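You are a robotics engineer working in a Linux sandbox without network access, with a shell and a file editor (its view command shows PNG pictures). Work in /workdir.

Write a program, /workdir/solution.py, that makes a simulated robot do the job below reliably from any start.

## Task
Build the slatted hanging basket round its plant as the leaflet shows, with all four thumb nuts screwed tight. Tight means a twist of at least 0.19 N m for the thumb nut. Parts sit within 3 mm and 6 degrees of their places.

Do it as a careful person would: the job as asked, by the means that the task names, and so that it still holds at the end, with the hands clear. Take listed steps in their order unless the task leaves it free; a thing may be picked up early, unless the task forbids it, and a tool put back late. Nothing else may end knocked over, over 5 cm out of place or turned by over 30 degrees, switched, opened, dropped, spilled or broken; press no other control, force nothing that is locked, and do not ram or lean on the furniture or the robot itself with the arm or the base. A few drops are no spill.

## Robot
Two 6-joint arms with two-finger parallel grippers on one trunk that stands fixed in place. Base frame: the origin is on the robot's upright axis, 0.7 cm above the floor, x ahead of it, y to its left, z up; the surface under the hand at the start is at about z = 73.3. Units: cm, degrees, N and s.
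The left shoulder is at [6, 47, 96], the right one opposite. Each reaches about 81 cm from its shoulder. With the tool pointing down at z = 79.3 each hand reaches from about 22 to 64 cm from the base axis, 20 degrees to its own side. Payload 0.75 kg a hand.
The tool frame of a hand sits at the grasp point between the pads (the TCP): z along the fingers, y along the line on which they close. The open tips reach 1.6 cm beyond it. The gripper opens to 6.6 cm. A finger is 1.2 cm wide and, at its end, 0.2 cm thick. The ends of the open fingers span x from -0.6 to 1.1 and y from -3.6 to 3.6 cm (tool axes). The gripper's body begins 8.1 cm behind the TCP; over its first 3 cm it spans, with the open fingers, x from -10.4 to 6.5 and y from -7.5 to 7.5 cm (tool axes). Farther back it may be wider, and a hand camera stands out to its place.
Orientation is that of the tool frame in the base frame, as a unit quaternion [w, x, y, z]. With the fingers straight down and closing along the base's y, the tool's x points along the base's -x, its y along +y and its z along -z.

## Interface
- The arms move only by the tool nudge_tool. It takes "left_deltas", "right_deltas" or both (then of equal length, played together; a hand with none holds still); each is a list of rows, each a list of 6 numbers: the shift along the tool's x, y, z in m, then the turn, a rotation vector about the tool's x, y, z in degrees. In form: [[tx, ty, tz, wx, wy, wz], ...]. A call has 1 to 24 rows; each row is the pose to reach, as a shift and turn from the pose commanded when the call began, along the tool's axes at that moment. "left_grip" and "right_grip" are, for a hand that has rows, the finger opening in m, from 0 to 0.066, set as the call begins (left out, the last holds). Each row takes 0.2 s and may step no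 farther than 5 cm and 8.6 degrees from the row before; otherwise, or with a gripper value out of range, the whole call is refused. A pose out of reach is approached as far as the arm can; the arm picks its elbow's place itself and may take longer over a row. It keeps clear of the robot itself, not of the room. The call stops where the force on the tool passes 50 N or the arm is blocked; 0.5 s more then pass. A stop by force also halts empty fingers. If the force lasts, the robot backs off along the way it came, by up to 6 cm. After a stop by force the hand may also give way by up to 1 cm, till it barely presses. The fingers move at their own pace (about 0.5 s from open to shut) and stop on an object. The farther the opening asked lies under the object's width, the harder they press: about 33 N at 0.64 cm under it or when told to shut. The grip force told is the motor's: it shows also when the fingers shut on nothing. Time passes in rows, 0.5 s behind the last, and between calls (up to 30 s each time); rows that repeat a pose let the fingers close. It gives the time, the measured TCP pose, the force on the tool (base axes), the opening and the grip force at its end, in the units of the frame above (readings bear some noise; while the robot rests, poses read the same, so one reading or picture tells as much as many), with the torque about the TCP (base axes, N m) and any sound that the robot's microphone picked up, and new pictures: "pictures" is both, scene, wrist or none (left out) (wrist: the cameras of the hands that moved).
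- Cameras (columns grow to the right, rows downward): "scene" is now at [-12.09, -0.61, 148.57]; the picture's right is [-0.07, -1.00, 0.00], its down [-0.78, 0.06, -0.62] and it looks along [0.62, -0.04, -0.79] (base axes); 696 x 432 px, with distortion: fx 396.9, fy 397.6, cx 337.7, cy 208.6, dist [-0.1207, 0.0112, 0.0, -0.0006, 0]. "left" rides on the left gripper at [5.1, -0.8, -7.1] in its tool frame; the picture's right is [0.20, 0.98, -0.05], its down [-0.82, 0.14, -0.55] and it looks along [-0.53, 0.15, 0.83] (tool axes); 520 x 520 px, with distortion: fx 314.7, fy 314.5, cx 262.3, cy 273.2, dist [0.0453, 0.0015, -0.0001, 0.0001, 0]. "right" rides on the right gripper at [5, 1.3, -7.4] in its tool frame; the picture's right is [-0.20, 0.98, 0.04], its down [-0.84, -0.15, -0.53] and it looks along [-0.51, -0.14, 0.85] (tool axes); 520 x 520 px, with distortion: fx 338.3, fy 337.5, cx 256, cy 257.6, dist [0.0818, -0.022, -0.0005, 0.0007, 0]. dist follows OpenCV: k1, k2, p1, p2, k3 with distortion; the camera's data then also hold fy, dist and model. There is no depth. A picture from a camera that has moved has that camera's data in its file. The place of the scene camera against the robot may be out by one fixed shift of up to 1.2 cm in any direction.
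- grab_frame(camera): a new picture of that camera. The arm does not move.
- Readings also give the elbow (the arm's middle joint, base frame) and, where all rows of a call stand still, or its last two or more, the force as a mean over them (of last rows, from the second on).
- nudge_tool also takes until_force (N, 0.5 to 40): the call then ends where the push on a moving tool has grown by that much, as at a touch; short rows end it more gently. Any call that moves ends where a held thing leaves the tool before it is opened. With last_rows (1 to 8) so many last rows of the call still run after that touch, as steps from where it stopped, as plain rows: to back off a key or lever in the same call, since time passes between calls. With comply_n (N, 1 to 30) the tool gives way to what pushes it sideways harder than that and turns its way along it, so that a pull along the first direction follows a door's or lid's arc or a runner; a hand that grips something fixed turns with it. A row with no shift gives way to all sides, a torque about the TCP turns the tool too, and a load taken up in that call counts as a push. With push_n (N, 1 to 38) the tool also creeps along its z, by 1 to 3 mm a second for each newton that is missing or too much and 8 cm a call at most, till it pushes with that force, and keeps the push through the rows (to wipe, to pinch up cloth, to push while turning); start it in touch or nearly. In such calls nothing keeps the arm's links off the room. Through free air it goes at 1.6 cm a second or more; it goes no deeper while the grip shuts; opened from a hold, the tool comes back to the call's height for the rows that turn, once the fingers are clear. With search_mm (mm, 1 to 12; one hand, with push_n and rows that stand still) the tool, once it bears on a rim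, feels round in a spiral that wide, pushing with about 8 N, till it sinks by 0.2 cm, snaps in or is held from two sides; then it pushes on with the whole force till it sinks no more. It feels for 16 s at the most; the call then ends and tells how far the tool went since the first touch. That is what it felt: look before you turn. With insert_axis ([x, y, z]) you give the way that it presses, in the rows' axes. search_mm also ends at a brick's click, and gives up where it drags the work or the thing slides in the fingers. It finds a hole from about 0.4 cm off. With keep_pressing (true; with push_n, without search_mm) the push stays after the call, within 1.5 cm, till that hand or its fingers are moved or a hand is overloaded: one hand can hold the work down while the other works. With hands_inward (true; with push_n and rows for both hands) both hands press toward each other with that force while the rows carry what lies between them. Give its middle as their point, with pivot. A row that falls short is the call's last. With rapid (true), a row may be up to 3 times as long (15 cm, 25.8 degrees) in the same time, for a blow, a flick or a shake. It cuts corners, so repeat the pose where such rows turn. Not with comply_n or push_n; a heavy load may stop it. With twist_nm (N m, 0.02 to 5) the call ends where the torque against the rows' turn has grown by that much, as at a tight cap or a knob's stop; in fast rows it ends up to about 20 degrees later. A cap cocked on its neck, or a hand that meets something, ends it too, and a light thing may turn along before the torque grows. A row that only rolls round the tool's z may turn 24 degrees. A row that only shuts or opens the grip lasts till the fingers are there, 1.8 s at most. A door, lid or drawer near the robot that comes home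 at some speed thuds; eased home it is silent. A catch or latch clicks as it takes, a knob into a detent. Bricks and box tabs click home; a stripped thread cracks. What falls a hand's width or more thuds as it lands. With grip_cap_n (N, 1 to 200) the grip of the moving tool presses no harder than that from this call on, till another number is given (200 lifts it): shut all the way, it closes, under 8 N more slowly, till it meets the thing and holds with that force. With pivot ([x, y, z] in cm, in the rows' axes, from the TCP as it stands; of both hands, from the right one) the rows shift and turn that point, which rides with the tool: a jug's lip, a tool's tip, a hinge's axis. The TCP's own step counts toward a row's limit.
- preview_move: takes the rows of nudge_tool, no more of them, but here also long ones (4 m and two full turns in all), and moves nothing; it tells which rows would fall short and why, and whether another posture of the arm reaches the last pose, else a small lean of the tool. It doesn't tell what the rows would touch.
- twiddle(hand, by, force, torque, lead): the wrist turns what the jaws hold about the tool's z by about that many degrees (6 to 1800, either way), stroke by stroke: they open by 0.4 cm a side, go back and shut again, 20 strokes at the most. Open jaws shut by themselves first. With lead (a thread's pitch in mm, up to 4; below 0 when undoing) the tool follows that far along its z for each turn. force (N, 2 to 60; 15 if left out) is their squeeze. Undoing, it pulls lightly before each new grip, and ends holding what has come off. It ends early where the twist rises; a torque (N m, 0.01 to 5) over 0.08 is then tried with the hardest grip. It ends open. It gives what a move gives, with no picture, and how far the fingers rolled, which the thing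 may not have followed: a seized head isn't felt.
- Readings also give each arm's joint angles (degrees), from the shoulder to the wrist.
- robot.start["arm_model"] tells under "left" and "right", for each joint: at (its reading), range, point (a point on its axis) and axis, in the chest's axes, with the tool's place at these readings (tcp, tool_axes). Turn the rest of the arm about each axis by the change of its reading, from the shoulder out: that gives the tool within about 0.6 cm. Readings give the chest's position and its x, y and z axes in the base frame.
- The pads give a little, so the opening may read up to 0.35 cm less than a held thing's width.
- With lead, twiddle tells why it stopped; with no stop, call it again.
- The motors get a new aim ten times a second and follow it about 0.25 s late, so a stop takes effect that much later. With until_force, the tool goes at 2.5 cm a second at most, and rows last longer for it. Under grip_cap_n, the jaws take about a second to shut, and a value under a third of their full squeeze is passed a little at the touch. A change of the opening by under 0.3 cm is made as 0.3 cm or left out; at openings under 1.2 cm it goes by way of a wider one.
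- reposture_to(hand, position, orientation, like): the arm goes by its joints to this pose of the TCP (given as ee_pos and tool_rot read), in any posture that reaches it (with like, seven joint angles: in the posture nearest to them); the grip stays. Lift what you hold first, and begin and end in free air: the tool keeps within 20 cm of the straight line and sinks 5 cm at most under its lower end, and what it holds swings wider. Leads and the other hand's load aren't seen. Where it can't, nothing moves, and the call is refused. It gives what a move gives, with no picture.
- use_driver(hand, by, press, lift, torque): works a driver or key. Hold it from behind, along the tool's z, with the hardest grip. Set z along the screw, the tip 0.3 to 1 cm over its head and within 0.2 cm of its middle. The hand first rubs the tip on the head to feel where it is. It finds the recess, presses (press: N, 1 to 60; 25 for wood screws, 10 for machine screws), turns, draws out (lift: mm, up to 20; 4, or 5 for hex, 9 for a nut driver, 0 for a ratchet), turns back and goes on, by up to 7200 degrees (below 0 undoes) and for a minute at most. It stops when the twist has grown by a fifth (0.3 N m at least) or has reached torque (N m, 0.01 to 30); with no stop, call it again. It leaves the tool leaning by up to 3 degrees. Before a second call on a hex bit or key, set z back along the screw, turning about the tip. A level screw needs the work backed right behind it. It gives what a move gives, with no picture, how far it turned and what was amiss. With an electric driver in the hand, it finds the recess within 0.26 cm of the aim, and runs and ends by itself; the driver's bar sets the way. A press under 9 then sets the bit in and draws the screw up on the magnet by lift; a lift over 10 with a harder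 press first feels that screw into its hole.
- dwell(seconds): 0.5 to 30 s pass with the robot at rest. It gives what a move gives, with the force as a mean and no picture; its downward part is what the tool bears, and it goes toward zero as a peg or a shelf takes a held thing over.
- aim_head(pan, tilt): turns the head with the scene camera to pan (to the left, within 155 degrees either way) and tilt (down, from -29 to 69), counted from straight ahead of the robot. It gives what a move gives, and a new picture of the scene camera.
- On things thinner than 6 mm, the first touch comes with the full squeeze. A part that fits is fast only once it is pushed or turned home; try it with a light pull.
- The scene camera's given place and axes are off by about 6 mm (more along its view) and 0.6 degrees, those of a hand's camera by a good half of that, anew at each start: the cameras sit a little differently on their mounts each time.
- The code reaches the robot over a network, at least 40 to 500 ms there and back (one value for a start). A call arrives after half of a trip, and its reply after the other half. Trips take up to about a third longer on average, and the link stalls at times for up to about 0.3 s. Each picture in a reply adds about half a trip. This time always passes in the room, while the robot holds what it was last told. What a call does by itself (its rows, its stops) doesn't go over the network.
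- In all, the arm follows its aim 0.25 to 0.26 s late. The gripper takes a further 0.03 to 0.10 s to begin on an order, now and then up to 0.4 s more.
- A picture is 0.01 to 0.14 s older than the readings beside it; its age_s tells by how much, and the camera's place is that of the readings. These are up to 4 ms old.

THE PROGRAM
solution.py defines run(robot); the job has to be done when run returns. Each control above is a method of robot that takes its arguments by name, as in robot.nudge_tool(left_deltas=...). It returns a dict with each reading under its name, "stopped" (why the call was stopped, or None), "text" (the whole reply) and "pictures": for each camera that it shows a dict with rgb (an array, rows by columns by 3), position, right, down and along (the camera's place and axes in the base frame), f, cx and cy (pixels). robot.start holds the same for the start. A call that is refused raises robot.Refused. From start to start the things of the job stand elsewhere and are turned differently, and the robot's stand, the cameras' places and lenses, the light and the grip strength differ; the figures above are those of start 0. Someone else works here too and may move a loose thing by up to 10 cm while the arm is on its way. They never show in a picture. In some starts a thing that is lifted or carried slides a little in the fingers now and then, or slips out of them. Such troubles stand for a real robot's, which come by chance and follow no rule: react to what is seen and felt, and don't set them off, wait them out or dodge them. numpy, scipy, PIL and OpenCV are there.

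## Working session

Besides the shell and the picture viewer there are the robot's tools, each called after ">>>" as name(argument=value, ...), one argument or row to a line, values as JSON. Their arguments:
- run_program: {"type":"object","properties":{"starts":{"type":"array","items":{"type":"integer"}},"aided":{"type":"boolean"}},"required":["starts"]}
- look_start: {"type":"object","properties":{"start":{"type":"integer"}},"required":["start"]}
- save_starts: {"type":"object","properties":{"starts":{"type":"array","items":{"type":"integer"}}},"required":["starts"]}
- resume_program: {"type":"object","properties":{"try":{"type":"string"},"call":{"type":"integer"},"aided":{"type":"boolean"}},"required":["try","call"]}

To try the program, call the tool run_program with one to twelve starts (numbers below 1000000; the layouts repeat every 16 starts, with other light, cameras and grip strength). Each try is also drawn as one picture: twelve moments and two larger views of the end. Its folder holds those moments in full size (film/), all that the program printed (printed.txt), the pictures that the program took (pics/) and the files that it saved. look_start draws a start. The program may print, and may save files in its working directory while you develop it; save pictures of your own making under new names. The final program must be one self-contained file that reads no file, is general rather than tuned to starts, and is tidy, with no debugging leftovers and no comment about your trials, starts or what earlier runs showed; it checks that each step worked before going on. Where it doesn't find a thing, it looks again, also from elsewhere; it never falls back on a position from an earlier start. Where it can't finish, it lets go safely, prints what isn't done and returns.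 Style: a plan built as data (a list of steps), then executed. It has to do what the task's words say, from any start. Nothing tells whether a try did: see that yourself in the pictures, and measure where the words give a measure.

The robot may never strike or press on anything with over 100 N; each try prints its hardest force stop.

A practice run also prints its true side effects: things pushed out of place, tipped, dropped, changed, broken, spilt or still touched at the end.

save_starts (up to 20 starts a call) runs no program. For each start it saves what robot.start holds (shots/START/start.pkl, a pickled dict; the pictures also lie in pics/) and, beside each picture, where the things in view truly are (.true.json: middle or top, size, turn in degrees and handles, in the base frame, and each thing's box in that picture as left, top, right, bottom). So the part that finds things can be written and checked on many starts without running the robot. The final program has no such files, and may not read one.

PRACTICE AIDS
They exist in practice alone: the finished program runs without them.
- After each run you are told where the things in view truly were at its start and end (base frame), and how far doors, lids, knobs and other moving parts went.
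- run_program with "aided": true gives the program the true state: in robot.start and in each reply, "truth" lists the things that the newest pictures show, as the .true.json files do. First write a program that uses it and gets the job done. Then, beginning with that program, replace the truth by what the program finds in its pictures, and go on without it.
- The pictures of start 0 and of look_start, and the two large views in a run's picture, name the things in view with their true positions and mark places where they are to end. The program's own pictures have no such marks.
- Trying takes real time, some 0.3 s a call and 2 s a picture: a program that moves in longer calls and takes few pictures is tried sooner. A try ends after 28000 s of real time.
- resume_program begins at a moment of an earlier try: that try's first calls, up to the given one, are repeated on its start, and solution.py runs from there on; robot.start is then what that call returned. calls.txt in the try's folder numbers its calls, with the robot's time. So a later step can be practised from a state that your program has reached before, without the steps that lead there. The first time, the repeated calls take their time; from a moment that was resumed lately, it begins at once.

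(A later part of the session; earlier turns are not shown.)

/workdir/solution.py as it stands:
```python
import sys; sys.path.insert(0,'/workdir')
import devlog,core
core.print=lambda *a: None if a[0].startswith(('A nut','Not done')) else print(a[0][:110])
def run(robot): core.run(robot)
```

>>> run_program(
  starts=[64,65,66,68,71,72,73,74,75,76,77,79],
)

```text
start 64: the program ran to its end; ended at 2247 s after 1267 calls; force stops 0; side effects: none; picture: runs/023_start64/film.png
truly, at the start (base frame, cm): slatted basket floor middle [48.2, 10.2, 79.8], turned -89.0 degrees; potted calibrachoa middle [33.5, 14.4, 81.3], turned 159.0 degrees; brown slat middle [39.0, 26.7, 74.0], turned -9.0 degrees; brown slat middle [58.1, -8.3, 74.0], turned -104.0 degrees; brown slat middle [37.6, -19.5, 74.0], turned 33.0 degrees; brown slat middle [32.4, -12.4, 74.0], turned -172.0 degrees; white slat middle [37.7, 41.1, 74.0], turned -3.0 degrees; white slat middle [41.2, -6.8, 74.0], turned 175.0 degrees; white slat middle [56.0, 37.8, 74.0], turned -13.0 degrees; white slat middle [42.5, 58.4, 74.0], turned 103.0 degrees; brown slat middle [53.7, 55.0, 74.0], turned -21.0 degrees; brown slat middle [36.9, 31.9, 74.0], turned -6.0 degrees; brown slat middle [32.8, -39.2, 74.0], turned -176.0 degrees; brown slat middle [51.6, -29.1, 74.0], turned 17.0 degrees; hanger strap middle [52.8, 28.6, 75.5], turned -95.0 degrees; hanger strap middle [64.5, 8.1, 75.5], turned 32.0 degrees
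truly, at the end (base frame, cm): slatted basket floor middle [36.4, 18.8, 79.8], turned -127.0 degrees; potted calibrachoa middle [36.4, 18.8, 83.7], turned -56.0 degrees; brown slat middle [31.9, 22.1, 76.4], turned 53.0 degrees; brown slat middle [31.9, 22.2, 82.4], turned -127.0 degrees; brown slat middle [40.8, 15.6, 82.6], turned 54.0 degrees; brown slat middle [39.6, 23.3, 78.0], turned 144.0 degrees; white slat middle [39.6, 23.3, 81.0], turned -37.0 degrees; white slat middle [31.9, 22.1, 79.4], turned 54.0 degrees; white slat middle [33.0, 14.4, 81.0], turned -36.0 degrees; white slat middle [40.8, 15.5, 79.6], turned -126.0 degrees; brown slat middle [40.8, 15.5, 76.6], turned -127.0 degrees; brown slat middle [33.0, 14.4, 78.0], turned -36.0 degrees; brown slat middle [39.7, 23.3, 83.9], turned 143.0 degrees; brown slat middle [32.9, 14.4, 83.9], turned 143.0 degrees; hanger strap middle [32.8, 14.4, 86.9], turned -37.0 degrees; hanger strap middle [39.7, 23.4, 86.9], turned 143.0 degrees
Setback: the left arm was stopped: stopped in row 6 (left hand): the held thing left the tool; the commanded p
Setback: the left arm was stopped: stopped in row 6 (left hand): the held thing left the tool; the commanded p
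Setback: the left arm was stopped: stopped in row 1 (left hand): the held thing left the tool; the commanded p
The basket is built round its plant, with all four nuts tight.

start 65: the program ran to its end; ended at 2333 s after 1028 calls; force stops 0; side effects: none; picture: runs/023_start65/film.png
truly, at the start (base frame, cm): slatted basket floor middle [44.0, -17.3, 81.4], turned -96.0 degrees; potted calibrachoa middle [43.4, -4.4, 83.0], turned 126.0 degrees; brown slat middle [53.7, 10.1, 74.7], turned -63.0 degrees; brown slat middle [33.6, -29.4, 74.7], turned 10.0 degrees; brown slat middle [32.9, 8.8, 74.7], turned 12.0 degrees; brown slat middle [35.5, 3.6, 74.7], turned -160.0 degrees; white slat middle [37.9, -40.2, 74.7], turned -169.0 degrees; white slat middle [34.6, -36.1, 74.7], turned 5.0 degrees; white slat middle [31.7, 14.2, 74.7], turned 6.0 degrees; white slat middle [40.9, -48.1, 74.7], turned -16.0 degrees; brown slat middle [43.5, 31.3, 74.7], turned 39.0 degrees; brown slat middle [36.6, -54.4, 74.7], turned -10.0 degrees; brown slat middle [31.3, 31.1, 74.7], turned 94.0 degrees; brown slat middle [41.7, -67.9, 74.7], turned -168.0 degrees; hanger strap middle [60.4, -19.4, 76.4], turned -91.0 degrees; hanger strap middle [56.4, -37.4, 76.4], turned -57.0 degrees
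truly, at the end (base frame, cm): slatted basket floor middle [39.5, -21.5, 81.4], turned -108.0 degrees; potted calibrachoa middle [39.6, -21.6, 86.0], turned 48.0 degrees; brown slat middle [45.6, -23.5, 84.6], turned -107.0 degrees; brown slat middle [45.6, -23.5, 77.7], turned 73.0 degrees; brown slat middle [33.3, -19.5, 84.6], turned -107.0 degrees; brown slat middle [41.4, -15.3, 79.4], turned 163.0 degrees; white slat middle [45.7, -23.5, 81.2], turned -107.0 degrees; white slat middle [41.4, -15.3, 82.9], turned -17.0 degrees; white slat middle [37.6, -27.6, 82.9], turned 163.0 degrees; white slat middle [33.3, -19.5, 81.2], turned -108.0 degrees; brown slat middle [37.5, -27.6, 86.3], turned 163.0 degrees; brown slat middle [37.5, -27.7, 79.4], turned 163.0 degrees; brown slat middle [41.4, -15.3, 86.3], turned -17.0 degrees; brown slat middle [33.3, -19.6, 77.7], turned -107.0 degrees; hanger strap middle [37.4, -27.7, 89.8], turned -18.0 degrees; hanger strap middle [41.5, -15.3, 89.8], turned -18.0 degrees
Setback: the right arm was stopped: stopped in row 4 (right hand): the held thing left the tool; the commanded
The basket is built round its plant, with all four nuts tight.

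start 66: the program ran to its end; ended at 1989 s after 1112 calls; force stops 0; side effects: none; picture: runs/023_start66/film.png
truly, at the start (base frame, cm): slatted basket floor middle [55.6, 0.6, 80.8], turned -23.0 degrees; potted calibrachoa middle [32.6, -8.4, 82.3], turned 142.0 degrees; brown slat middle [42.0, 31.9, 74.3], turned -171.0 degrees; brown slat middle [33.8, -17.9, 74.3], turned 6.0 degrees; brown slat middle [44.8, -43.2, 74.3], turned -18.0 degrees; brown slat middle [33.6, 8.9, 74.3], turned -129.0 degrees; white slat middle [42.1, -23.1, 74.3], turned 4.0 degrees; white slat middle [36.7, 20.7, 74.3], turned 3.0 degrees; white slat middle [65.5, 17.4, 74.3], turned -125.0 degrees; white slat middle [34.3, 43.8, 74.3], turned 95.0 degrees; brown slat middle [38.4, 25.2, 74.3], turned 3.0 degrees; brown slat middle [41.1, -34.8, 74.3], turned 18.0 degrees; brown slat middle [37.0, -28.2, 74.3], turned -178.0 degrees; brown slat middle [40.9, -52.1, 74.3], turned -161.0 degrees; hanger strap middle [63.4, 31.9, 76.0], turned -166.0 degrees; hanger strap middle [57.5, -29.3, 76.0], turned -5.0 degrees
truly, at the end (base frame, cm): slatted basket floor middle [35.3, 15.9, 80.6], turned 6.0 degrees; potted calibrachoa middle [35.4, 15.9, 85.1], turned 157.0 degrees; brown slat middle [34.7, 22.1, 77.0], turned -174.0 degrees; brown slat middle [29.0, 15.2, 78.7], turned 96.0 degrees; brown slat middle [41.6, 16.5, 85.3], turned 95.0 degrees; brown slat middle [41.6, 16.5, 78.7], turned -85.0 degrees; white slat middle [29.0, 15.2, 82.0], turned 96.0 degrees; white slat middle [35.9, 9.6, 80.3], turned 5.0 degrees; white slat middle [41.5, 16.5, 82.0], turned -84.0 degrees; white slat middle [34.6, 22.1, 80.3], turned -175.0 degrees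; brown slat middle [35.9, 9.6, 77.0], turned -175.0 degrees; brown slat middle [35.9, 9.6, 83.7], turned -174.0 degrees; brown slat middle [34.7, 22.1, 83.7], turned -174.0 degrees; brown slat middle [29.1, 15.2, 85.3], turned 95.0 degrees; hanger strap middle [41.6, 16.4, 88.7], turned 96.0 degrees; hanger strap middle [29.1, 15.3, 88.7], turned -85.0 degrees
Setback: there is no clear way for the left arm.
The basket is built round its plant, with all four nuts tight.

start 68: the program ran to its end; ended at 1798 s after 961 calls; force stops 0; side effects: none; picture: runs/023_start68/film.png
truly, at the start (base frame, cm): slatted basket floor middle [39.6, -37.1, 81.6], turned -105.0 degrees; potted calibrachoa middle [24.3, -37.4, 83.2], turned 70.0 degrees; brown slat middle [44.0, -54.4, 75.1], turned -172.0 degrees; brown slat middle [33.3, -21.3, 75.1], turned -23.0 degrees; brown slat middle [52.5, -27.1, 75.1], turned 172.0 degrees; brown slat middle [23.7, -58.0, 75.1], turned -111.0 degrees; white slat middle [35.9, -16.4, 75.1], turned 169.0 degrees; white slat middle [34.7, -48.7, 75.1], turned -13.0 degrees; white slat middle [44.0, -5.9, 75.1], turned -16.0 degrees; white slat middle [50.3, -63.8, 75.1], turned -5.0 degrees; brown slat middle [42.6, -13.7, 75.1], turned -14.0 degrees; brown slat middle [48.2, -74.0, 75.1], turned 33.0 degrees; brown slat middle [54.2, 6.5, 75.1], turned 28.0 degrees; brown slat middle [27.0, -82.4, 75.1], turned -42.0 degrees; hanger strap middle [68.3, -14.9, 76.7], turned -110.0 degrees; hanger strap middle [57.4, -52.7, 76.7], turned -75.0 degrees
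truly, at the end (base frame, cm): slatted basket floor middle [43.5, -39.1, 81.6], turned -107.0 degrees; potted calibrachoa middle [43.6, -39.1, 86.1], turned 22.0 degrees; brown slat middle [49.5, -41.0, 84.7], turned 73.0 degrees; brown slat middle [45.3, -33.1, 79.7], turned -16.0 degrees; brown slat middle [45.3, -33.1, 86.4], turned -17.0 degrees; brown slat middle [41.7, -45.2, 86.4], turned 163.0 degrees; white slat middle [49.5, -41.0, 81.3], turned -107.0 degrees; white slat middle [41.7, -45.1, 83.0], turned -17.0 degrees; white slat middle [37.5, -37.3, 81.3], turned 74.0 degrees; white slat middle [45.3, -33.1, 83.0], turned 163.0 degrees; brown slat middle [37.5, -37.3, 84.7], turned -107.0 degrees; brown slat middle [37.5, -37.3, 78.0], turned -106.0 degrees; brown slat middle [49.6, -40.9, 78.0], turned -107.0 degrees; brown slat middle [41.7, -45.2, 79.7], turned 163.0 degrees; hanger strap middle [41.6, -45.2, 89.7], turned -17.0 degrees; hanger strap middle [45.3, -33.1, 89.7], turned -17.0 degrees
The basket is built round its plant, with all four nuts tight.

start 71: the program ran to its end; ended at 2366 s after 1167 calls; force stops 0; side effects: none; picture: runs/023_start71/film.png
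truly, at the start (base frame, cm): slatted basket floor middle [43.5, -2.3, 81.1], turned 172.0 degrees; potted calibrachoa middle [30.7, -5.2, 82.4], turned -4.0 degrees; brown slat middle [43.6, 37.8, 75.1], turned -1.0 degrees; brown slat middle [36.4, -11.8, 75.1], turned -8.0 degrees; brown slat middle [28.2, -41.2, 75.1], turned 70.0 degrees; brown slat middle [32.6, -24.1, 75.1], turned 148.0 degrees; white slat middle [39.7, 27.5, 75.1], turned 172.0 degrees; white slat middle [36.3, -17.6, 75.1], turned 177.0 degrees; white slat middle [44.2, 48.9, 75.1], turned 177.0 degrees; white slat middle [50.5, 32.2, 75.1], turned 165.0 degrees; brown slat middle [35.2, 15.0, 75.1], turned -179.0 degrees; brown slat middle [56.5, -35.2, 75.1], turned 25.0 degrees; brown slat middle [60.1, 10.5, 75.1], turned -96.0 degrees; brown slat middle [40.9, -49.0, 75.1], turned 130.0 degrees; hanger strap middle [55.6, 19.8, 76.6], turned -92.0 degrees; hanger strap middle [51.7, -25.3, 76.6], turned 13.0 degrees
truly, at the end (base frame, cm): slatted basket floor middle [32.5, -15.0, 81.0], turned 129.0 degrees; potted calibrachoa middle [32.5, -15.0, 85.0], turned -64.0 degrees; brown slat middle [28.9, -10.6, 85.3], turned 38.0 degrees; brown slat middle [36.9, -11.5, 83.8], turned -51.0 degrees; brown slat middle [37.0, -11.4, 77.8], turned 129.0 degrees; brown slat middle [28.1, -18.5, 77.6], turned 129.0 degrees; white slat middle [28.0, -18.5, 80.6], turned -51.0 degrees; white slat middle [36.9, -11.5, 80.8], turned -51.0 degrees; white slat middle [28.9, -10.6, 82.2], turned -141.0 degrees; white slat middle [36.0, -19.5, 82.2], turned -141.0 degrees; brown slat middle [28.1, -18.6, 83.7], turned 129.0 degrees; brown slat middle [29.0, -10.5, 79.2], turned 39.0 degrees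; brown slat middle [36.0, -19.5, 85.3], turned 39.0 degrees; brown slat middle [36.1, -19.4, 79.2], turned 39.0 degrees; hanger strap middle [28.9, -10.6, 88.3], turned -141.0 degrees; hanger strap middle [36.0, -19.6, 88.3], turned 39.0 degrees
The basket is built round its plant, with all four nuts tight.

start 72: the program ran to its end; ended at 2020 s after 1157 calls; force stops 0; side effects: none; picture: runs/023_start72/film.png
truly, at the start (base frame, cm): slatted basket floor middle [47.5, -15.9, 81.1], turned -74.0 degrees; potted calibrachoa middle [34.7, -11.3, 82.5], turned -159.0 degrees; brown slat middle [39.6, -3.3, 75.2], turned 15.0 degrees; brown slat middle [40.8, -32.8, 75.2], turned 1.0 degrees; brown slat middle [34.3, 11.7, 75.2], turned 16.0 degrees; brown slat middle [43.5, -58.1, 75.2], turned -89.0 degrees; white slat middle [58.3, -43.3, 75.2], turned 13.0 degrees; white slat middle [33.7, 29.4, 75.2], turned -117.0 degrees; white slat middle [36.3, 2.3, 75.2], turned 4.0 degrees; white slat middle [57.4, -55.0, 75.2], turned 94.0 degrees; brown slat middle [35.9, 16.6, 75.2], turned 18.0 degrees; brown slat middle [37.6, -55.3, 75.2], turned -86.0 degrees; brown slat middle [39.0, -40.0, 75.2], turned 172.0 degrees; brown slat middle [39.7, 22.5, 75.2], turned 23.0 degrees; hanger strap middle [51.4, 15.6, 76.7], turned -27.0 degrees; hanger strap middle [64.4, -10.9, 76.7], turned 88.0 degrees
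truly, at the end (base frame, cm): slatted basket floor middle [44.0, -22.1, 81.1], turned -106.0 degrees; potted calibrachoa middle [44.1, -22.1, 85.1], turned -53.0 degrees; brown slat middle [42.6, -27.5, 79.4], turned 164.0 degrees; brown slat middle [45.5, -16.7, 79.4], turned -15.0 degrees; brown slat middle [38.5, -20.6, 83.9], turned 75.0 degrees; brown slat middle [38.6, -20.6, 77.9], turned -106.0 degrees; white slat middle [42.5, -27.5, 82.4], turned 165.0 degrees; white slat middle [45.6, -16.7, 82.4], turned 164.0 degrees; white slat middle [38.6, -20.6, 80.9], turned -105.0 degrees; white slat middle [49.4, -23.6, 80.9], turned 74.0 degrees; brown slat middle [42.5, -27.5, 85.4], turned -16.0 degrees; brown slat middle [49.4, -23.6, 77.9], turned -106.0 degrees; brown slat middle [49.4, -23.6, 83.9], turned -106.0 degrees; brown slat middle [45.5, -16.6, 85.4], turned -16.0 degrees; hanger strap middle [45.6, -16.7, 88.4], turned -16.0 degrees; hanger strap middle [42.5, -27.6, 88.4], turned 165.0 degrees
Setback: the right arm was stopped: stopped in row 5 (right hand): the held thing left the tool; the commanded
Setback: a brown slat doesn't look as expected.
Setback: the left arm was stopped: stopped in row 19 (left hand): the held thing left the tool; the commanded 
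Setback: the right arm was stopped: stopped in row 4 (right hand): the held thing left the tool; the commanded
The basket is built round its plant, with all four nuts tight.

start 73: the program ran to its end; ended at 1924 s after 1051 calls; force stops 0; side effects: none; picture: runs/023_start73/film.png
truly, at the start (base frame, cm): slatted basket floor middle [41.9, -12.9, 82.0], turned -81.0 degrees; potted calibrachoa middle [59.0, -20.4, 83.5], turned 81.0 degrees; brown slat middle [51.6, -52.0, 75.6], turned -3.0 degrees; brown slat middle [32.3, 20.0, 75.6], turned 164.0 degrees; brown slat middle [41.4, 13.2, 75.6], turned -11.0 degrees; brown slat middle [41.0, -30.7, 75.6], turned -15.0 degrees; white slat middle [34.9, 1.0, 75.6], turned 26.0 degrees; white slat middle [38.9, -37.1, 75.6], turned -21.0 degrees; white slat middle [55.2, -34.6, 75.6], turned -122.0 degrees; white slat middle [35.7, 6.7, 75.6], turned -166.0 degrees; brown slat middle [33.9, 35.0, 75.6], turned 170.0 degrees; brown slat middle [34.5, -50.9, 75.6], turned 132.0 degrees; brown slat middle [58.3, 15.9, 75.6], turned 95.0 degrees; brown slat middle [42.4, -25.8, 75.6], turned -3.0 degrees; hanger strap middle [64.6, -6.6, 77.2], turned 105.0 degrees; hanger strap middle [71.5, -29.7, 77.2], turned 54.0 degrees
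truly, at the end (base frame, cm): slatted basket floor middle [40.9, -17.2, 82.0], turned -86.0 degrees; potted calibrachoa middle [40.9, -17.2, 86.4], turned -35.0 degrees; brown slat middle [40.4, -11.1, 80.1], turned 4.0 degrees; brown slat middle [34.7, -17.6, 85.0], turned 94.0 degrees; brown slat middle [47.0, -16.8, 85.0], turned -86.0 degrees; brown slat middle [47.0, -16.7, 78.4], turned -86.0 degrees; white slat middle [40.5, -11.0, 83.4], turned 4.0 degrees; white slat middle [47.0, -16.8, 81.7], turned -86.0 degrees; white slat middle [34.7, -17.7, 81.7], turned -86.0 degrees; white slat middle [41.3, -23.4, 83.4], turned 4.0 degrees; brown slat middle [40.4, -11.0, 86.7], turned 4.0 degrees; brown slat middle [34.7, -17.6, 78.4], turned 94.0 degrees; brown slat middle [41.3, -23.4, 86.7], turned 4.0 degrees; brown slat middle [41.3, -23.4, 80.1], turned 4.0 degrees; hanger strap middle [40.5, -11.0, 90.0], turned 4.0 degrees; hanger strap middle [41.3, -23.5, 90.0], turned -176.0 degrees
Setback: a brown slat doesn't look as expected.
The basket is built round its plant, with all four nuts tight.

start 74: the program ran to its end; ended at 2038 s after 1176 calls; force stops 0; side effects: none; picture: runs/023_start74/film.png
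truly, at the start (base frame, cm): slatted basket floor middle [35.3, -4.9, 81.7], turned 1.0 degrees; potted calibrachoa middle [62.6, -0.9, 83.1], turned -106.0 degrees; brown slat middle [43.7, 14.8, 75.5], turned -171.0 degrees; brown slat middle [37.6, -20.5, 75.5], turned -11.0 degrees; brown slat middle [35.0, -30.3, 75.5], turned -107.0 degrees; brown slat middle [51.4, -21.1, 75.6], turned 109.0 degrees; white slat middle [37.5, 26.5, 75.5], turned -176.0 degrees; white slat middle [40.5, -52.1, 75.5], turned -5.0 degrees; white slat middle [45.0, 10.0, 75.5], turned 14.0 degrees; white slat middle [51.9, -1.0, 75.7], turned 67.0 degrees; brown slat middle [36.8, 21.6, 75.5], turned 8.0 degrees; brown slat middle [50.4, -42.4, 75.5], turned -90.0 degrees; brown slat middle [37.8, 37.0, 75.5], turned 180.0 degrees; brown slat middle [37.4, -45.3, 75.5], turned -11.0 degrees; hanger strap middle [55.5, 22.5, 77.0], turned 31.0 degrees; hanger strap middle [60.4, -23.4, 77.0], turned -43.0 degrees
truly, at the end (base frame, cm): slatted basket floor middle [34.7, -23.6, 81.5], turned -17.0 degrees; potted calibrachoa middle [34.7, -23.6, 85.7], turned 139.0 degrees; brown slat middle [32.9, -29.3, 84.4], turned -17.0 degrees; brown slat middle [40.4, -25.3, 79.6], turned 73.0 degrees; brown slat middle [36.4, -17.9, 78.0], turned 164.0 degrees; brown slat middle [28.9, -21.9, 79.6], turned -107.0 degrees; white slat middle [29.0, -22.0, 82.8], turned -107.0 degrees; white slat middle [40.4, -25.3, 82.8], turned 73.0 degrees; white slat middle [32.9, -29.3, 81.2], turned 163.0 degrees; white slat middle [36.4, -17.9, 81.2], turned -17.0 degrees; brown slat middle [40.4, -25.3, 86.0], turned 73.0 degrees; brown slat middle [33.0, -29.3, 78.0], turned -17.0 degrees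; brown slat middle [28.9, -21.9, 86.0], turned 73.0 degrees; brown slat middle [36.4, -17.9, 84.4], turned -17.0 degrees; hanger strap middle [29.0, -21.9, 89.1], turned 73.0 degrees; hanger strap middle [40.4, -25.3, 89.1], turned -107.0 degrees
Setback: a brown slat doesn't look as expected.
Setback: the right arm was stopped: stopped in row 2 (right hand): the held thing left the tool; the commanded
Setback: the right arm was stopped: stopped in row 1 (right hand): the held thing left the tool; the commanded
The basket is built round its plant, with all four nuts tight.

start 75: the program ran to its end; ended at 2244 s after 1259 calls; force stops 0; side effects: none; picture: runs/023_start75/film.png
truly, at the start (base frame, cm): slatted basket floor middle [42.1, -6.8, 82.4], turned 0.0 degrees; potted calibrachoa middle [38.8, -20.2, 84.1], turned -85.0 degrees; brown slat middle [54.2, -3.9, 75.8], turned 91.0 degrees; brown slat middle [40.7, -43.3, 75.6], turned 19.0 degrees; brown slat middle [61.4, 21.2, 75.6], turned 67.0 degrees; brown slat middle [39.5, -25.3, 75.6], turned 1.0 degrees; white slat middle [41.7, 9.6, 75.6], turned 22.0 degrees; white slat middle [44.4, -34.1, 75.6], turned 0.0 degrees; white slat middle [39.1, 25.5, 75.6], turned 2.0 degrees; white slat middle [40.8, -58.0, 75.6], turned -2.0 degrees; brown slat middle [38.4, 17.5, 75.6], turned -176.0 degrees; brown slat middle [63.8, -28.2, 75.6], turned -41.0 degrees; brown slat middle [44.4, 29.9, 75.6], turned -2.0 degrees; brown slat middle [40.8, -51.5, 75.6], turned 13.0 degrees; hanger strap middle [65.1, -6.9, 77.4], turned -59.0 degrees; hanger strap middle [60.0, -46.3, 77.4], turned -62.0 degrees
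truly, at the end (base frame, cm): slatted basket floor middle [43.0, -39.7, 82.2], turned -2.0 degrees; potted calibrachoa middle [43.0, -39.7, 86.8], turned -146.0 degrees; brown slat middle [49.5, -39.8, 80.2], turned 89.0 degrees; brown slat middle [36.6, -39.6, 80.2], turned 88.0 degrees; brown slat middle [36.6, -39.5, 87.1], turned -92.0 degrees; brown slat middle [42.8, -46.2, 78.5], turned -1.0 degrees; white slat middle [42.8, -46.2, 81.9], turned -1.0 degrees; white slat middle [43.3, -33.2, 81.9], turned 178.0 degrees; white slat middle [36.6, -39.5, 83.6], turned -92.0 degrees; white slat middle [49.5, -39.9, 83.6], turned 88.0 degrees; brown slat middle [42.8, -46.1, 85.4], turned 178.0 degrees; brown slat middle [43.1, -33.3, 78.5], turned -2.0 degrees; brown slat middle [49.5, -39.8, 87.1], turned -92.0 degrees; brown slat middle [43.3, -33.3, 85.4], turned 178.0 degrees; hanger strap middle [36.6, -39.5, 90.5], turned 88.0 degrees; hanger strap middle [49.5, -39.8, 90.5], turned -91.0 degrees
Setback: the right arm was stopped: stopped in row 10 (right hand): the held thing left the tool; the commande
Setback: the plant doesn't look as expected.
Setback: the plant doesn't look as expected.
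Setback: the right arm was stopped: stopped in row 6 (right hand): the held thing left the tool; the commanded
The basket is built round its plant, with all four nuts tight.

start 76: the program ran to its end; ended at 2277 s after 1086 calls; force stops 0; side effects: none; picture: runs/023_start76/film.png
truly, at the start (base frame, cm): slatted basket floor middle [43.3, -15.1, 80.3], turned -79.0 degrees; potted calibrachoa middle [30.4, 4.8, 81.7], turned 87.0 degrees; brown slat middle [35.9, -1.6, 74.2], turned 5.0 degrees; brown slat middle [31.8, 37.9, 74.2], turned -116.0 degrees; brown slat middle [37.7, -35.6, 74.2], turned 2.0 degrees; brown slat middle [40.8, -47.8, 74.2], turned -161.0 degrees; white slat middle [51.8, -53.3, 74.2], turned -90.0 degrees; white slat middle [53.7, -3.1, 74.2], turned -2.0 degrees; white slat middle [40.5, 13.3, 74.2], turned -176.0 degrees; white slat middle [47.5, -69.7, 74.2], turned -167.0 degrees; brown slat middle [35.1, 17.0, 74.2], turned 16.0 degrees; brown slat middle [59.5, -37.4, 74.2], turned 87.0 degrees; brown slat middle [55.9, 24.1, 74.2], turned -2.0 degrees; brown slat middle [41.9, -57.5, 74.2], turned 5.0 degrees; hanger strap middle [42.6, 4.4, 75.8], turned -30.0 degrees; hanger strap middle [63.7, -45.7, 75.8], turned 70.0 degrees
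truly, at the end (base frame, cm): slatted basket floor middle [38.6, -17.9, 80.2], turned -81.0 degrees; potted calibrachoa middle [38.4, -17.9, 84.3], turned 118.0 degrees; brown slat middle [39.5, -23.6, 78.4], turned -171.0 degrees; brown slat middle [37.5, -12.1, 84.6], turned -171.0 degrees; brown slat middle [44.2, -16.9, 83.1], turned -81.0 degrees; brown slat middle [44.3, -17.0, 77.0], turned -81.0 degrees; white slat middle [44.3, -17.0, 80.0], turned -81.0 degrees; white slat middle [39.4, -23.6, 81.5], turned 9.0 degrees; white slat middle [37.6, -12.1, 81.5], turned 9.0 degrees; white slat middle [32.8, -18.8, 79.9], turned -81.0 degrees; brown slat middle [32.8, -18.8, 82.9], turned 99.0 degrees; brown slat middle [37.7, -12.2, 78.4], turned 9.0 degrees; brown slat middle [39.3, -23.6, 84.6], turned -171.0 degrees; brown slat middle [32.9, -18.8, 76.8], turned 99.0 degrees; hanger strap middle [37.6, -12.0, 87.7], turned -171.0 degrees; hanger strap middle [39.3, -23.7, 87.7], turned 9.0 degrees
The basket is built round its plant, with all four nuts tight.

start 77: the program ran to its end; ended at 1952 s after 1045 calls; force stops 0; side effects: none; picture: runs/023_start77/film.png
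truly, at the start (base frame, cm): slatted basket floor middle [46.3, -17.8, 81.4], turned 110.0 degrees; potted calibrachoa middle [34.0, -21.6, 82.9], turned -20.0 degrees; brown slat middle [44.1, -3.3, 74.9], turned -175.0 degrees; brown slat middle [37.7, -30.6, 74.9], turned 2.0 degrees; brown slat middle [60.5, -37.7, 74.9], turned -154.0 degrees; brown slat middle [39.8, -38.7, 74.9], turned 5.0 degrees; white slat middle [36.2, 29.7, 74.9], turned -166.0 degrees; white slat middle [65.3, 15.2, 74.9], turned -81.0 degrees; white slat middle [54.0, 26.3, 74.9], turned -12.0 degrees; white slat middle [44.5, -33.8, 74.9], turned -177.0 degrees; brown slat middle [40.7, 10.8, 74.9], turned -157.0 degrees; brown slat middle [34.8, -57.8, 74.9], turned -91.0 degrees; brown slat middle [38.7, 3.9, 74.9], turned -164.0 degrees; brown slat middle [53.0, -61.6, 74.9], turned 108.0 degrees; hanger strap middle [60.3, 1.1, 76.6], turned -158.0 degrees; hanger strap middle [47.3, -47.5, 76.6], turned -9.0 degrees
truly, at the end (base frame, cm): slatted basket floor middle [42.2, -20.5, 81.3], turned 95.0 degrees; potted calibrachoa middle [42.1, -20.5, 85.7], turned -85.0 degrees; brown slat middle [41.7, -14.3, 79.4], turned -175.0 degrees; brown slat middle [42.6, -26.7, 86.0], turned -175.0 degrees; brown slat middle [48.3, -19.9, 84.5], turned -85.0 degrees; brown slat middle [41.6, -14.3, 86.0], turned 5.0 degrees; white slat middle [36.0, -21.1, 81.0], turned -85.0 degrees; white slat middle [42.7, -26.6, 82.7], turned 5.0 degrees; white slat middle [41.7, -14.3, 82.7], turned 5.0 degrees; white slat middle [48.3, -20.0, 81.2], turned -85.0 degrees; brown slat middle [36.0, -21.1, 77.7], turned -85.0 degrees; brown slat middle [48.4, -19.9, 77.9], turned -85.0 degrees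; brown slat middle [36.0, -21.0, 84.3], turned 95.0 degrees; brown slat middle [42.8, -26.7, 79.4], turned 5.0 degrees; hanger strap middle [41.6, -14.2, 89.3], turned -175.0 degrees; hanger strap middle [42.5, -26.7, 89.3], turned -175.0 degrees
The basket is built round its plant, with all four nuts tight.

start 79: the program ran to its end; ended at 1669 s after 962 calls; force stops 0; side effects: none; picture: runs/023_start79/film.png
truly, at the start (base frame, cm): slatted basket floor middle [46.3, -29.5, 81.3], turned -100.0 degrees; potted calibrachoa middle [34.2, -30.6, 82.6], turned -79.0 degrees; brown slat middle [43.9, -55.0, 75.4], turned 6.0 degrees; brown slat middle [37.7, -45.0, 75.4], turned 6.0 degrees; brown slat middle [44.6, 5.7, 75.4], turned 14.0 degrees; brown slat middle [38.9, -48.7, 75.4], turned 2.0 degrees; white slat middle [36.2, -69.3, 75.4], turned 82.0 degrees; white slat middle [39.7, -0.9, 75.4], turned -175.0 degrees; white slat middle [37.9, -5.4, 75.4], turned -178.0 degrees; white slat middle [50.3, -75.5, 75.4], turned 43.0 degrees; brown slat middle [46.6, -17.9, 75.4], turned 171.0 degrees; brown slat middle [38.4, -11.8, 75.4], turned 8.0 degrees; brown slat middle [50.0, 19.3, 75.4], turned -116.0 degrees; brown slat middle [65.7, -67.6, 75.4], turned 6.0 degrees; hanger strap middle [59.7, -7.2, 76.9], turned -80.0 degrees; hanger strap middle [55.8, -45.3, 76.9], turned 163.0 degrees
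truly, at the end (base frame, cm): slatted basket floor middle [45.4, -30.4, 81.3], turned -104.0 degrees; potted calibrachoa middle [45.4, -30.3, 85.3], turned -154.0 degrees; brown slat middle [40.0, -29.0, 84.0], turned -104.0 degrees; brown slat middle [50.9, -31.8, 84.0], turned -104.0 degrees; brown slat middle [46.8, -24.9, 79.5], turned -14.0 degrees; brown slat middle [46.8, -24.9, 85.5], turned -14.0 degrees; white slat middle [40.0, -29.0, 81.0], turned -105.0 degrees; white slat middle [46.8, -25.0, 82.5], turned 166.0 degrees; white slat middle [44.1, -35.8, 82.5], turned -14.0 degrees; white slat middle [50.9, -31.8, 81.0], turned -104.0 degrees; brown slat middle [44.0, -35.8, 79.5], turned -14.0 degrees; brown slat middle [39.9, -28.9, 78.0], turned -104.0 degrees; brown slat middle [44.0, -35.8, 85.5], turned 166.0 degrees; brown slat middle [50.8, -31.8, 78.0], turned 76.0 degrees; hanger strap middle [44.0, -35.8, 88.5], turned 166.0 degrees; hanger strap middle [46.7, -24.9, 88.5], turned -14.0 degrees
Setback: a white slat doesn't look as expected.
The basket is built round its plant, with all four nuts tight.
```

```bash
cd /workdir && ls && cat build.sh stub.sh nl.sh && wc -l src/*.py && ls runs | tail -15
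```

```text
__pycache__
ba.py
build.sh
cache
core.py
cv.py
dev.py
devlog.py
dry.py
ed.py
exp.py
fit1.py
fit2.py
geo.py
harness.py
kin.py
ks.py
lj.py
mont.py
nl.py
nl.sh
pics
runs
shots
solution.py
src
start0
stub.sh
t1.py
t10.py
t11.py
t12.py
t13.py
t14.py
t15.py
t2.py
t3.py
t4.py
t5.py
t6.py
t7.py
t8.py
t9.py
tmp
xn.py
xp.py
#!/bin/bash
cd /workdir; cat src/*.py > core.py
#!/bin/bash
# stub.sh [run ck [last]]
cd /workdir; ./build.sh
{ echo "import sys; sys.path.insert(0,'/workdir')"; echo "import devlog,core"; echo "core.print=lambda *a: None if a[0].startswith(('A nut','Not done')) else print(a[0][:110])"
[ -n "$1" ] && echo "devlog.RESUME=('$1',$2)"; [ -n "$3" ] && echo "devlog.LAST=$3"; echo "def run(robot): core.run(robot)"; } > solution.py
grep "stroke\|TIGHT\|pressed\|SETB\|Error" runs/$1/log.txt | cut -c1-200 | sed 's/  */ /g; s/\b0\././g'; grep " nut nut" runs/$1/log.txt | sed 's/[][]/ /g' | awk '{printf "%s/%s ",$5,$8}'
   22 src/00_head.py
  171 src/10_geometry.py
  270 src/20_arm.py
   92 src/30_calib.py
  170 src/40_parts.py
  175 src/50_see.py
  250 src/60_bench.py
  188 src/70_choose.py
  153 src/80_hand.py
  232 src/85_build.py
  170 src/90_job.py
 1893 total
020_start22
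021_start22
022_start0
023_start64
023_start65
023_start66
023_start68
023_start71
023_start72
023_start73
023_start74
023_start75
023_start76
023_start77
023_start79
```

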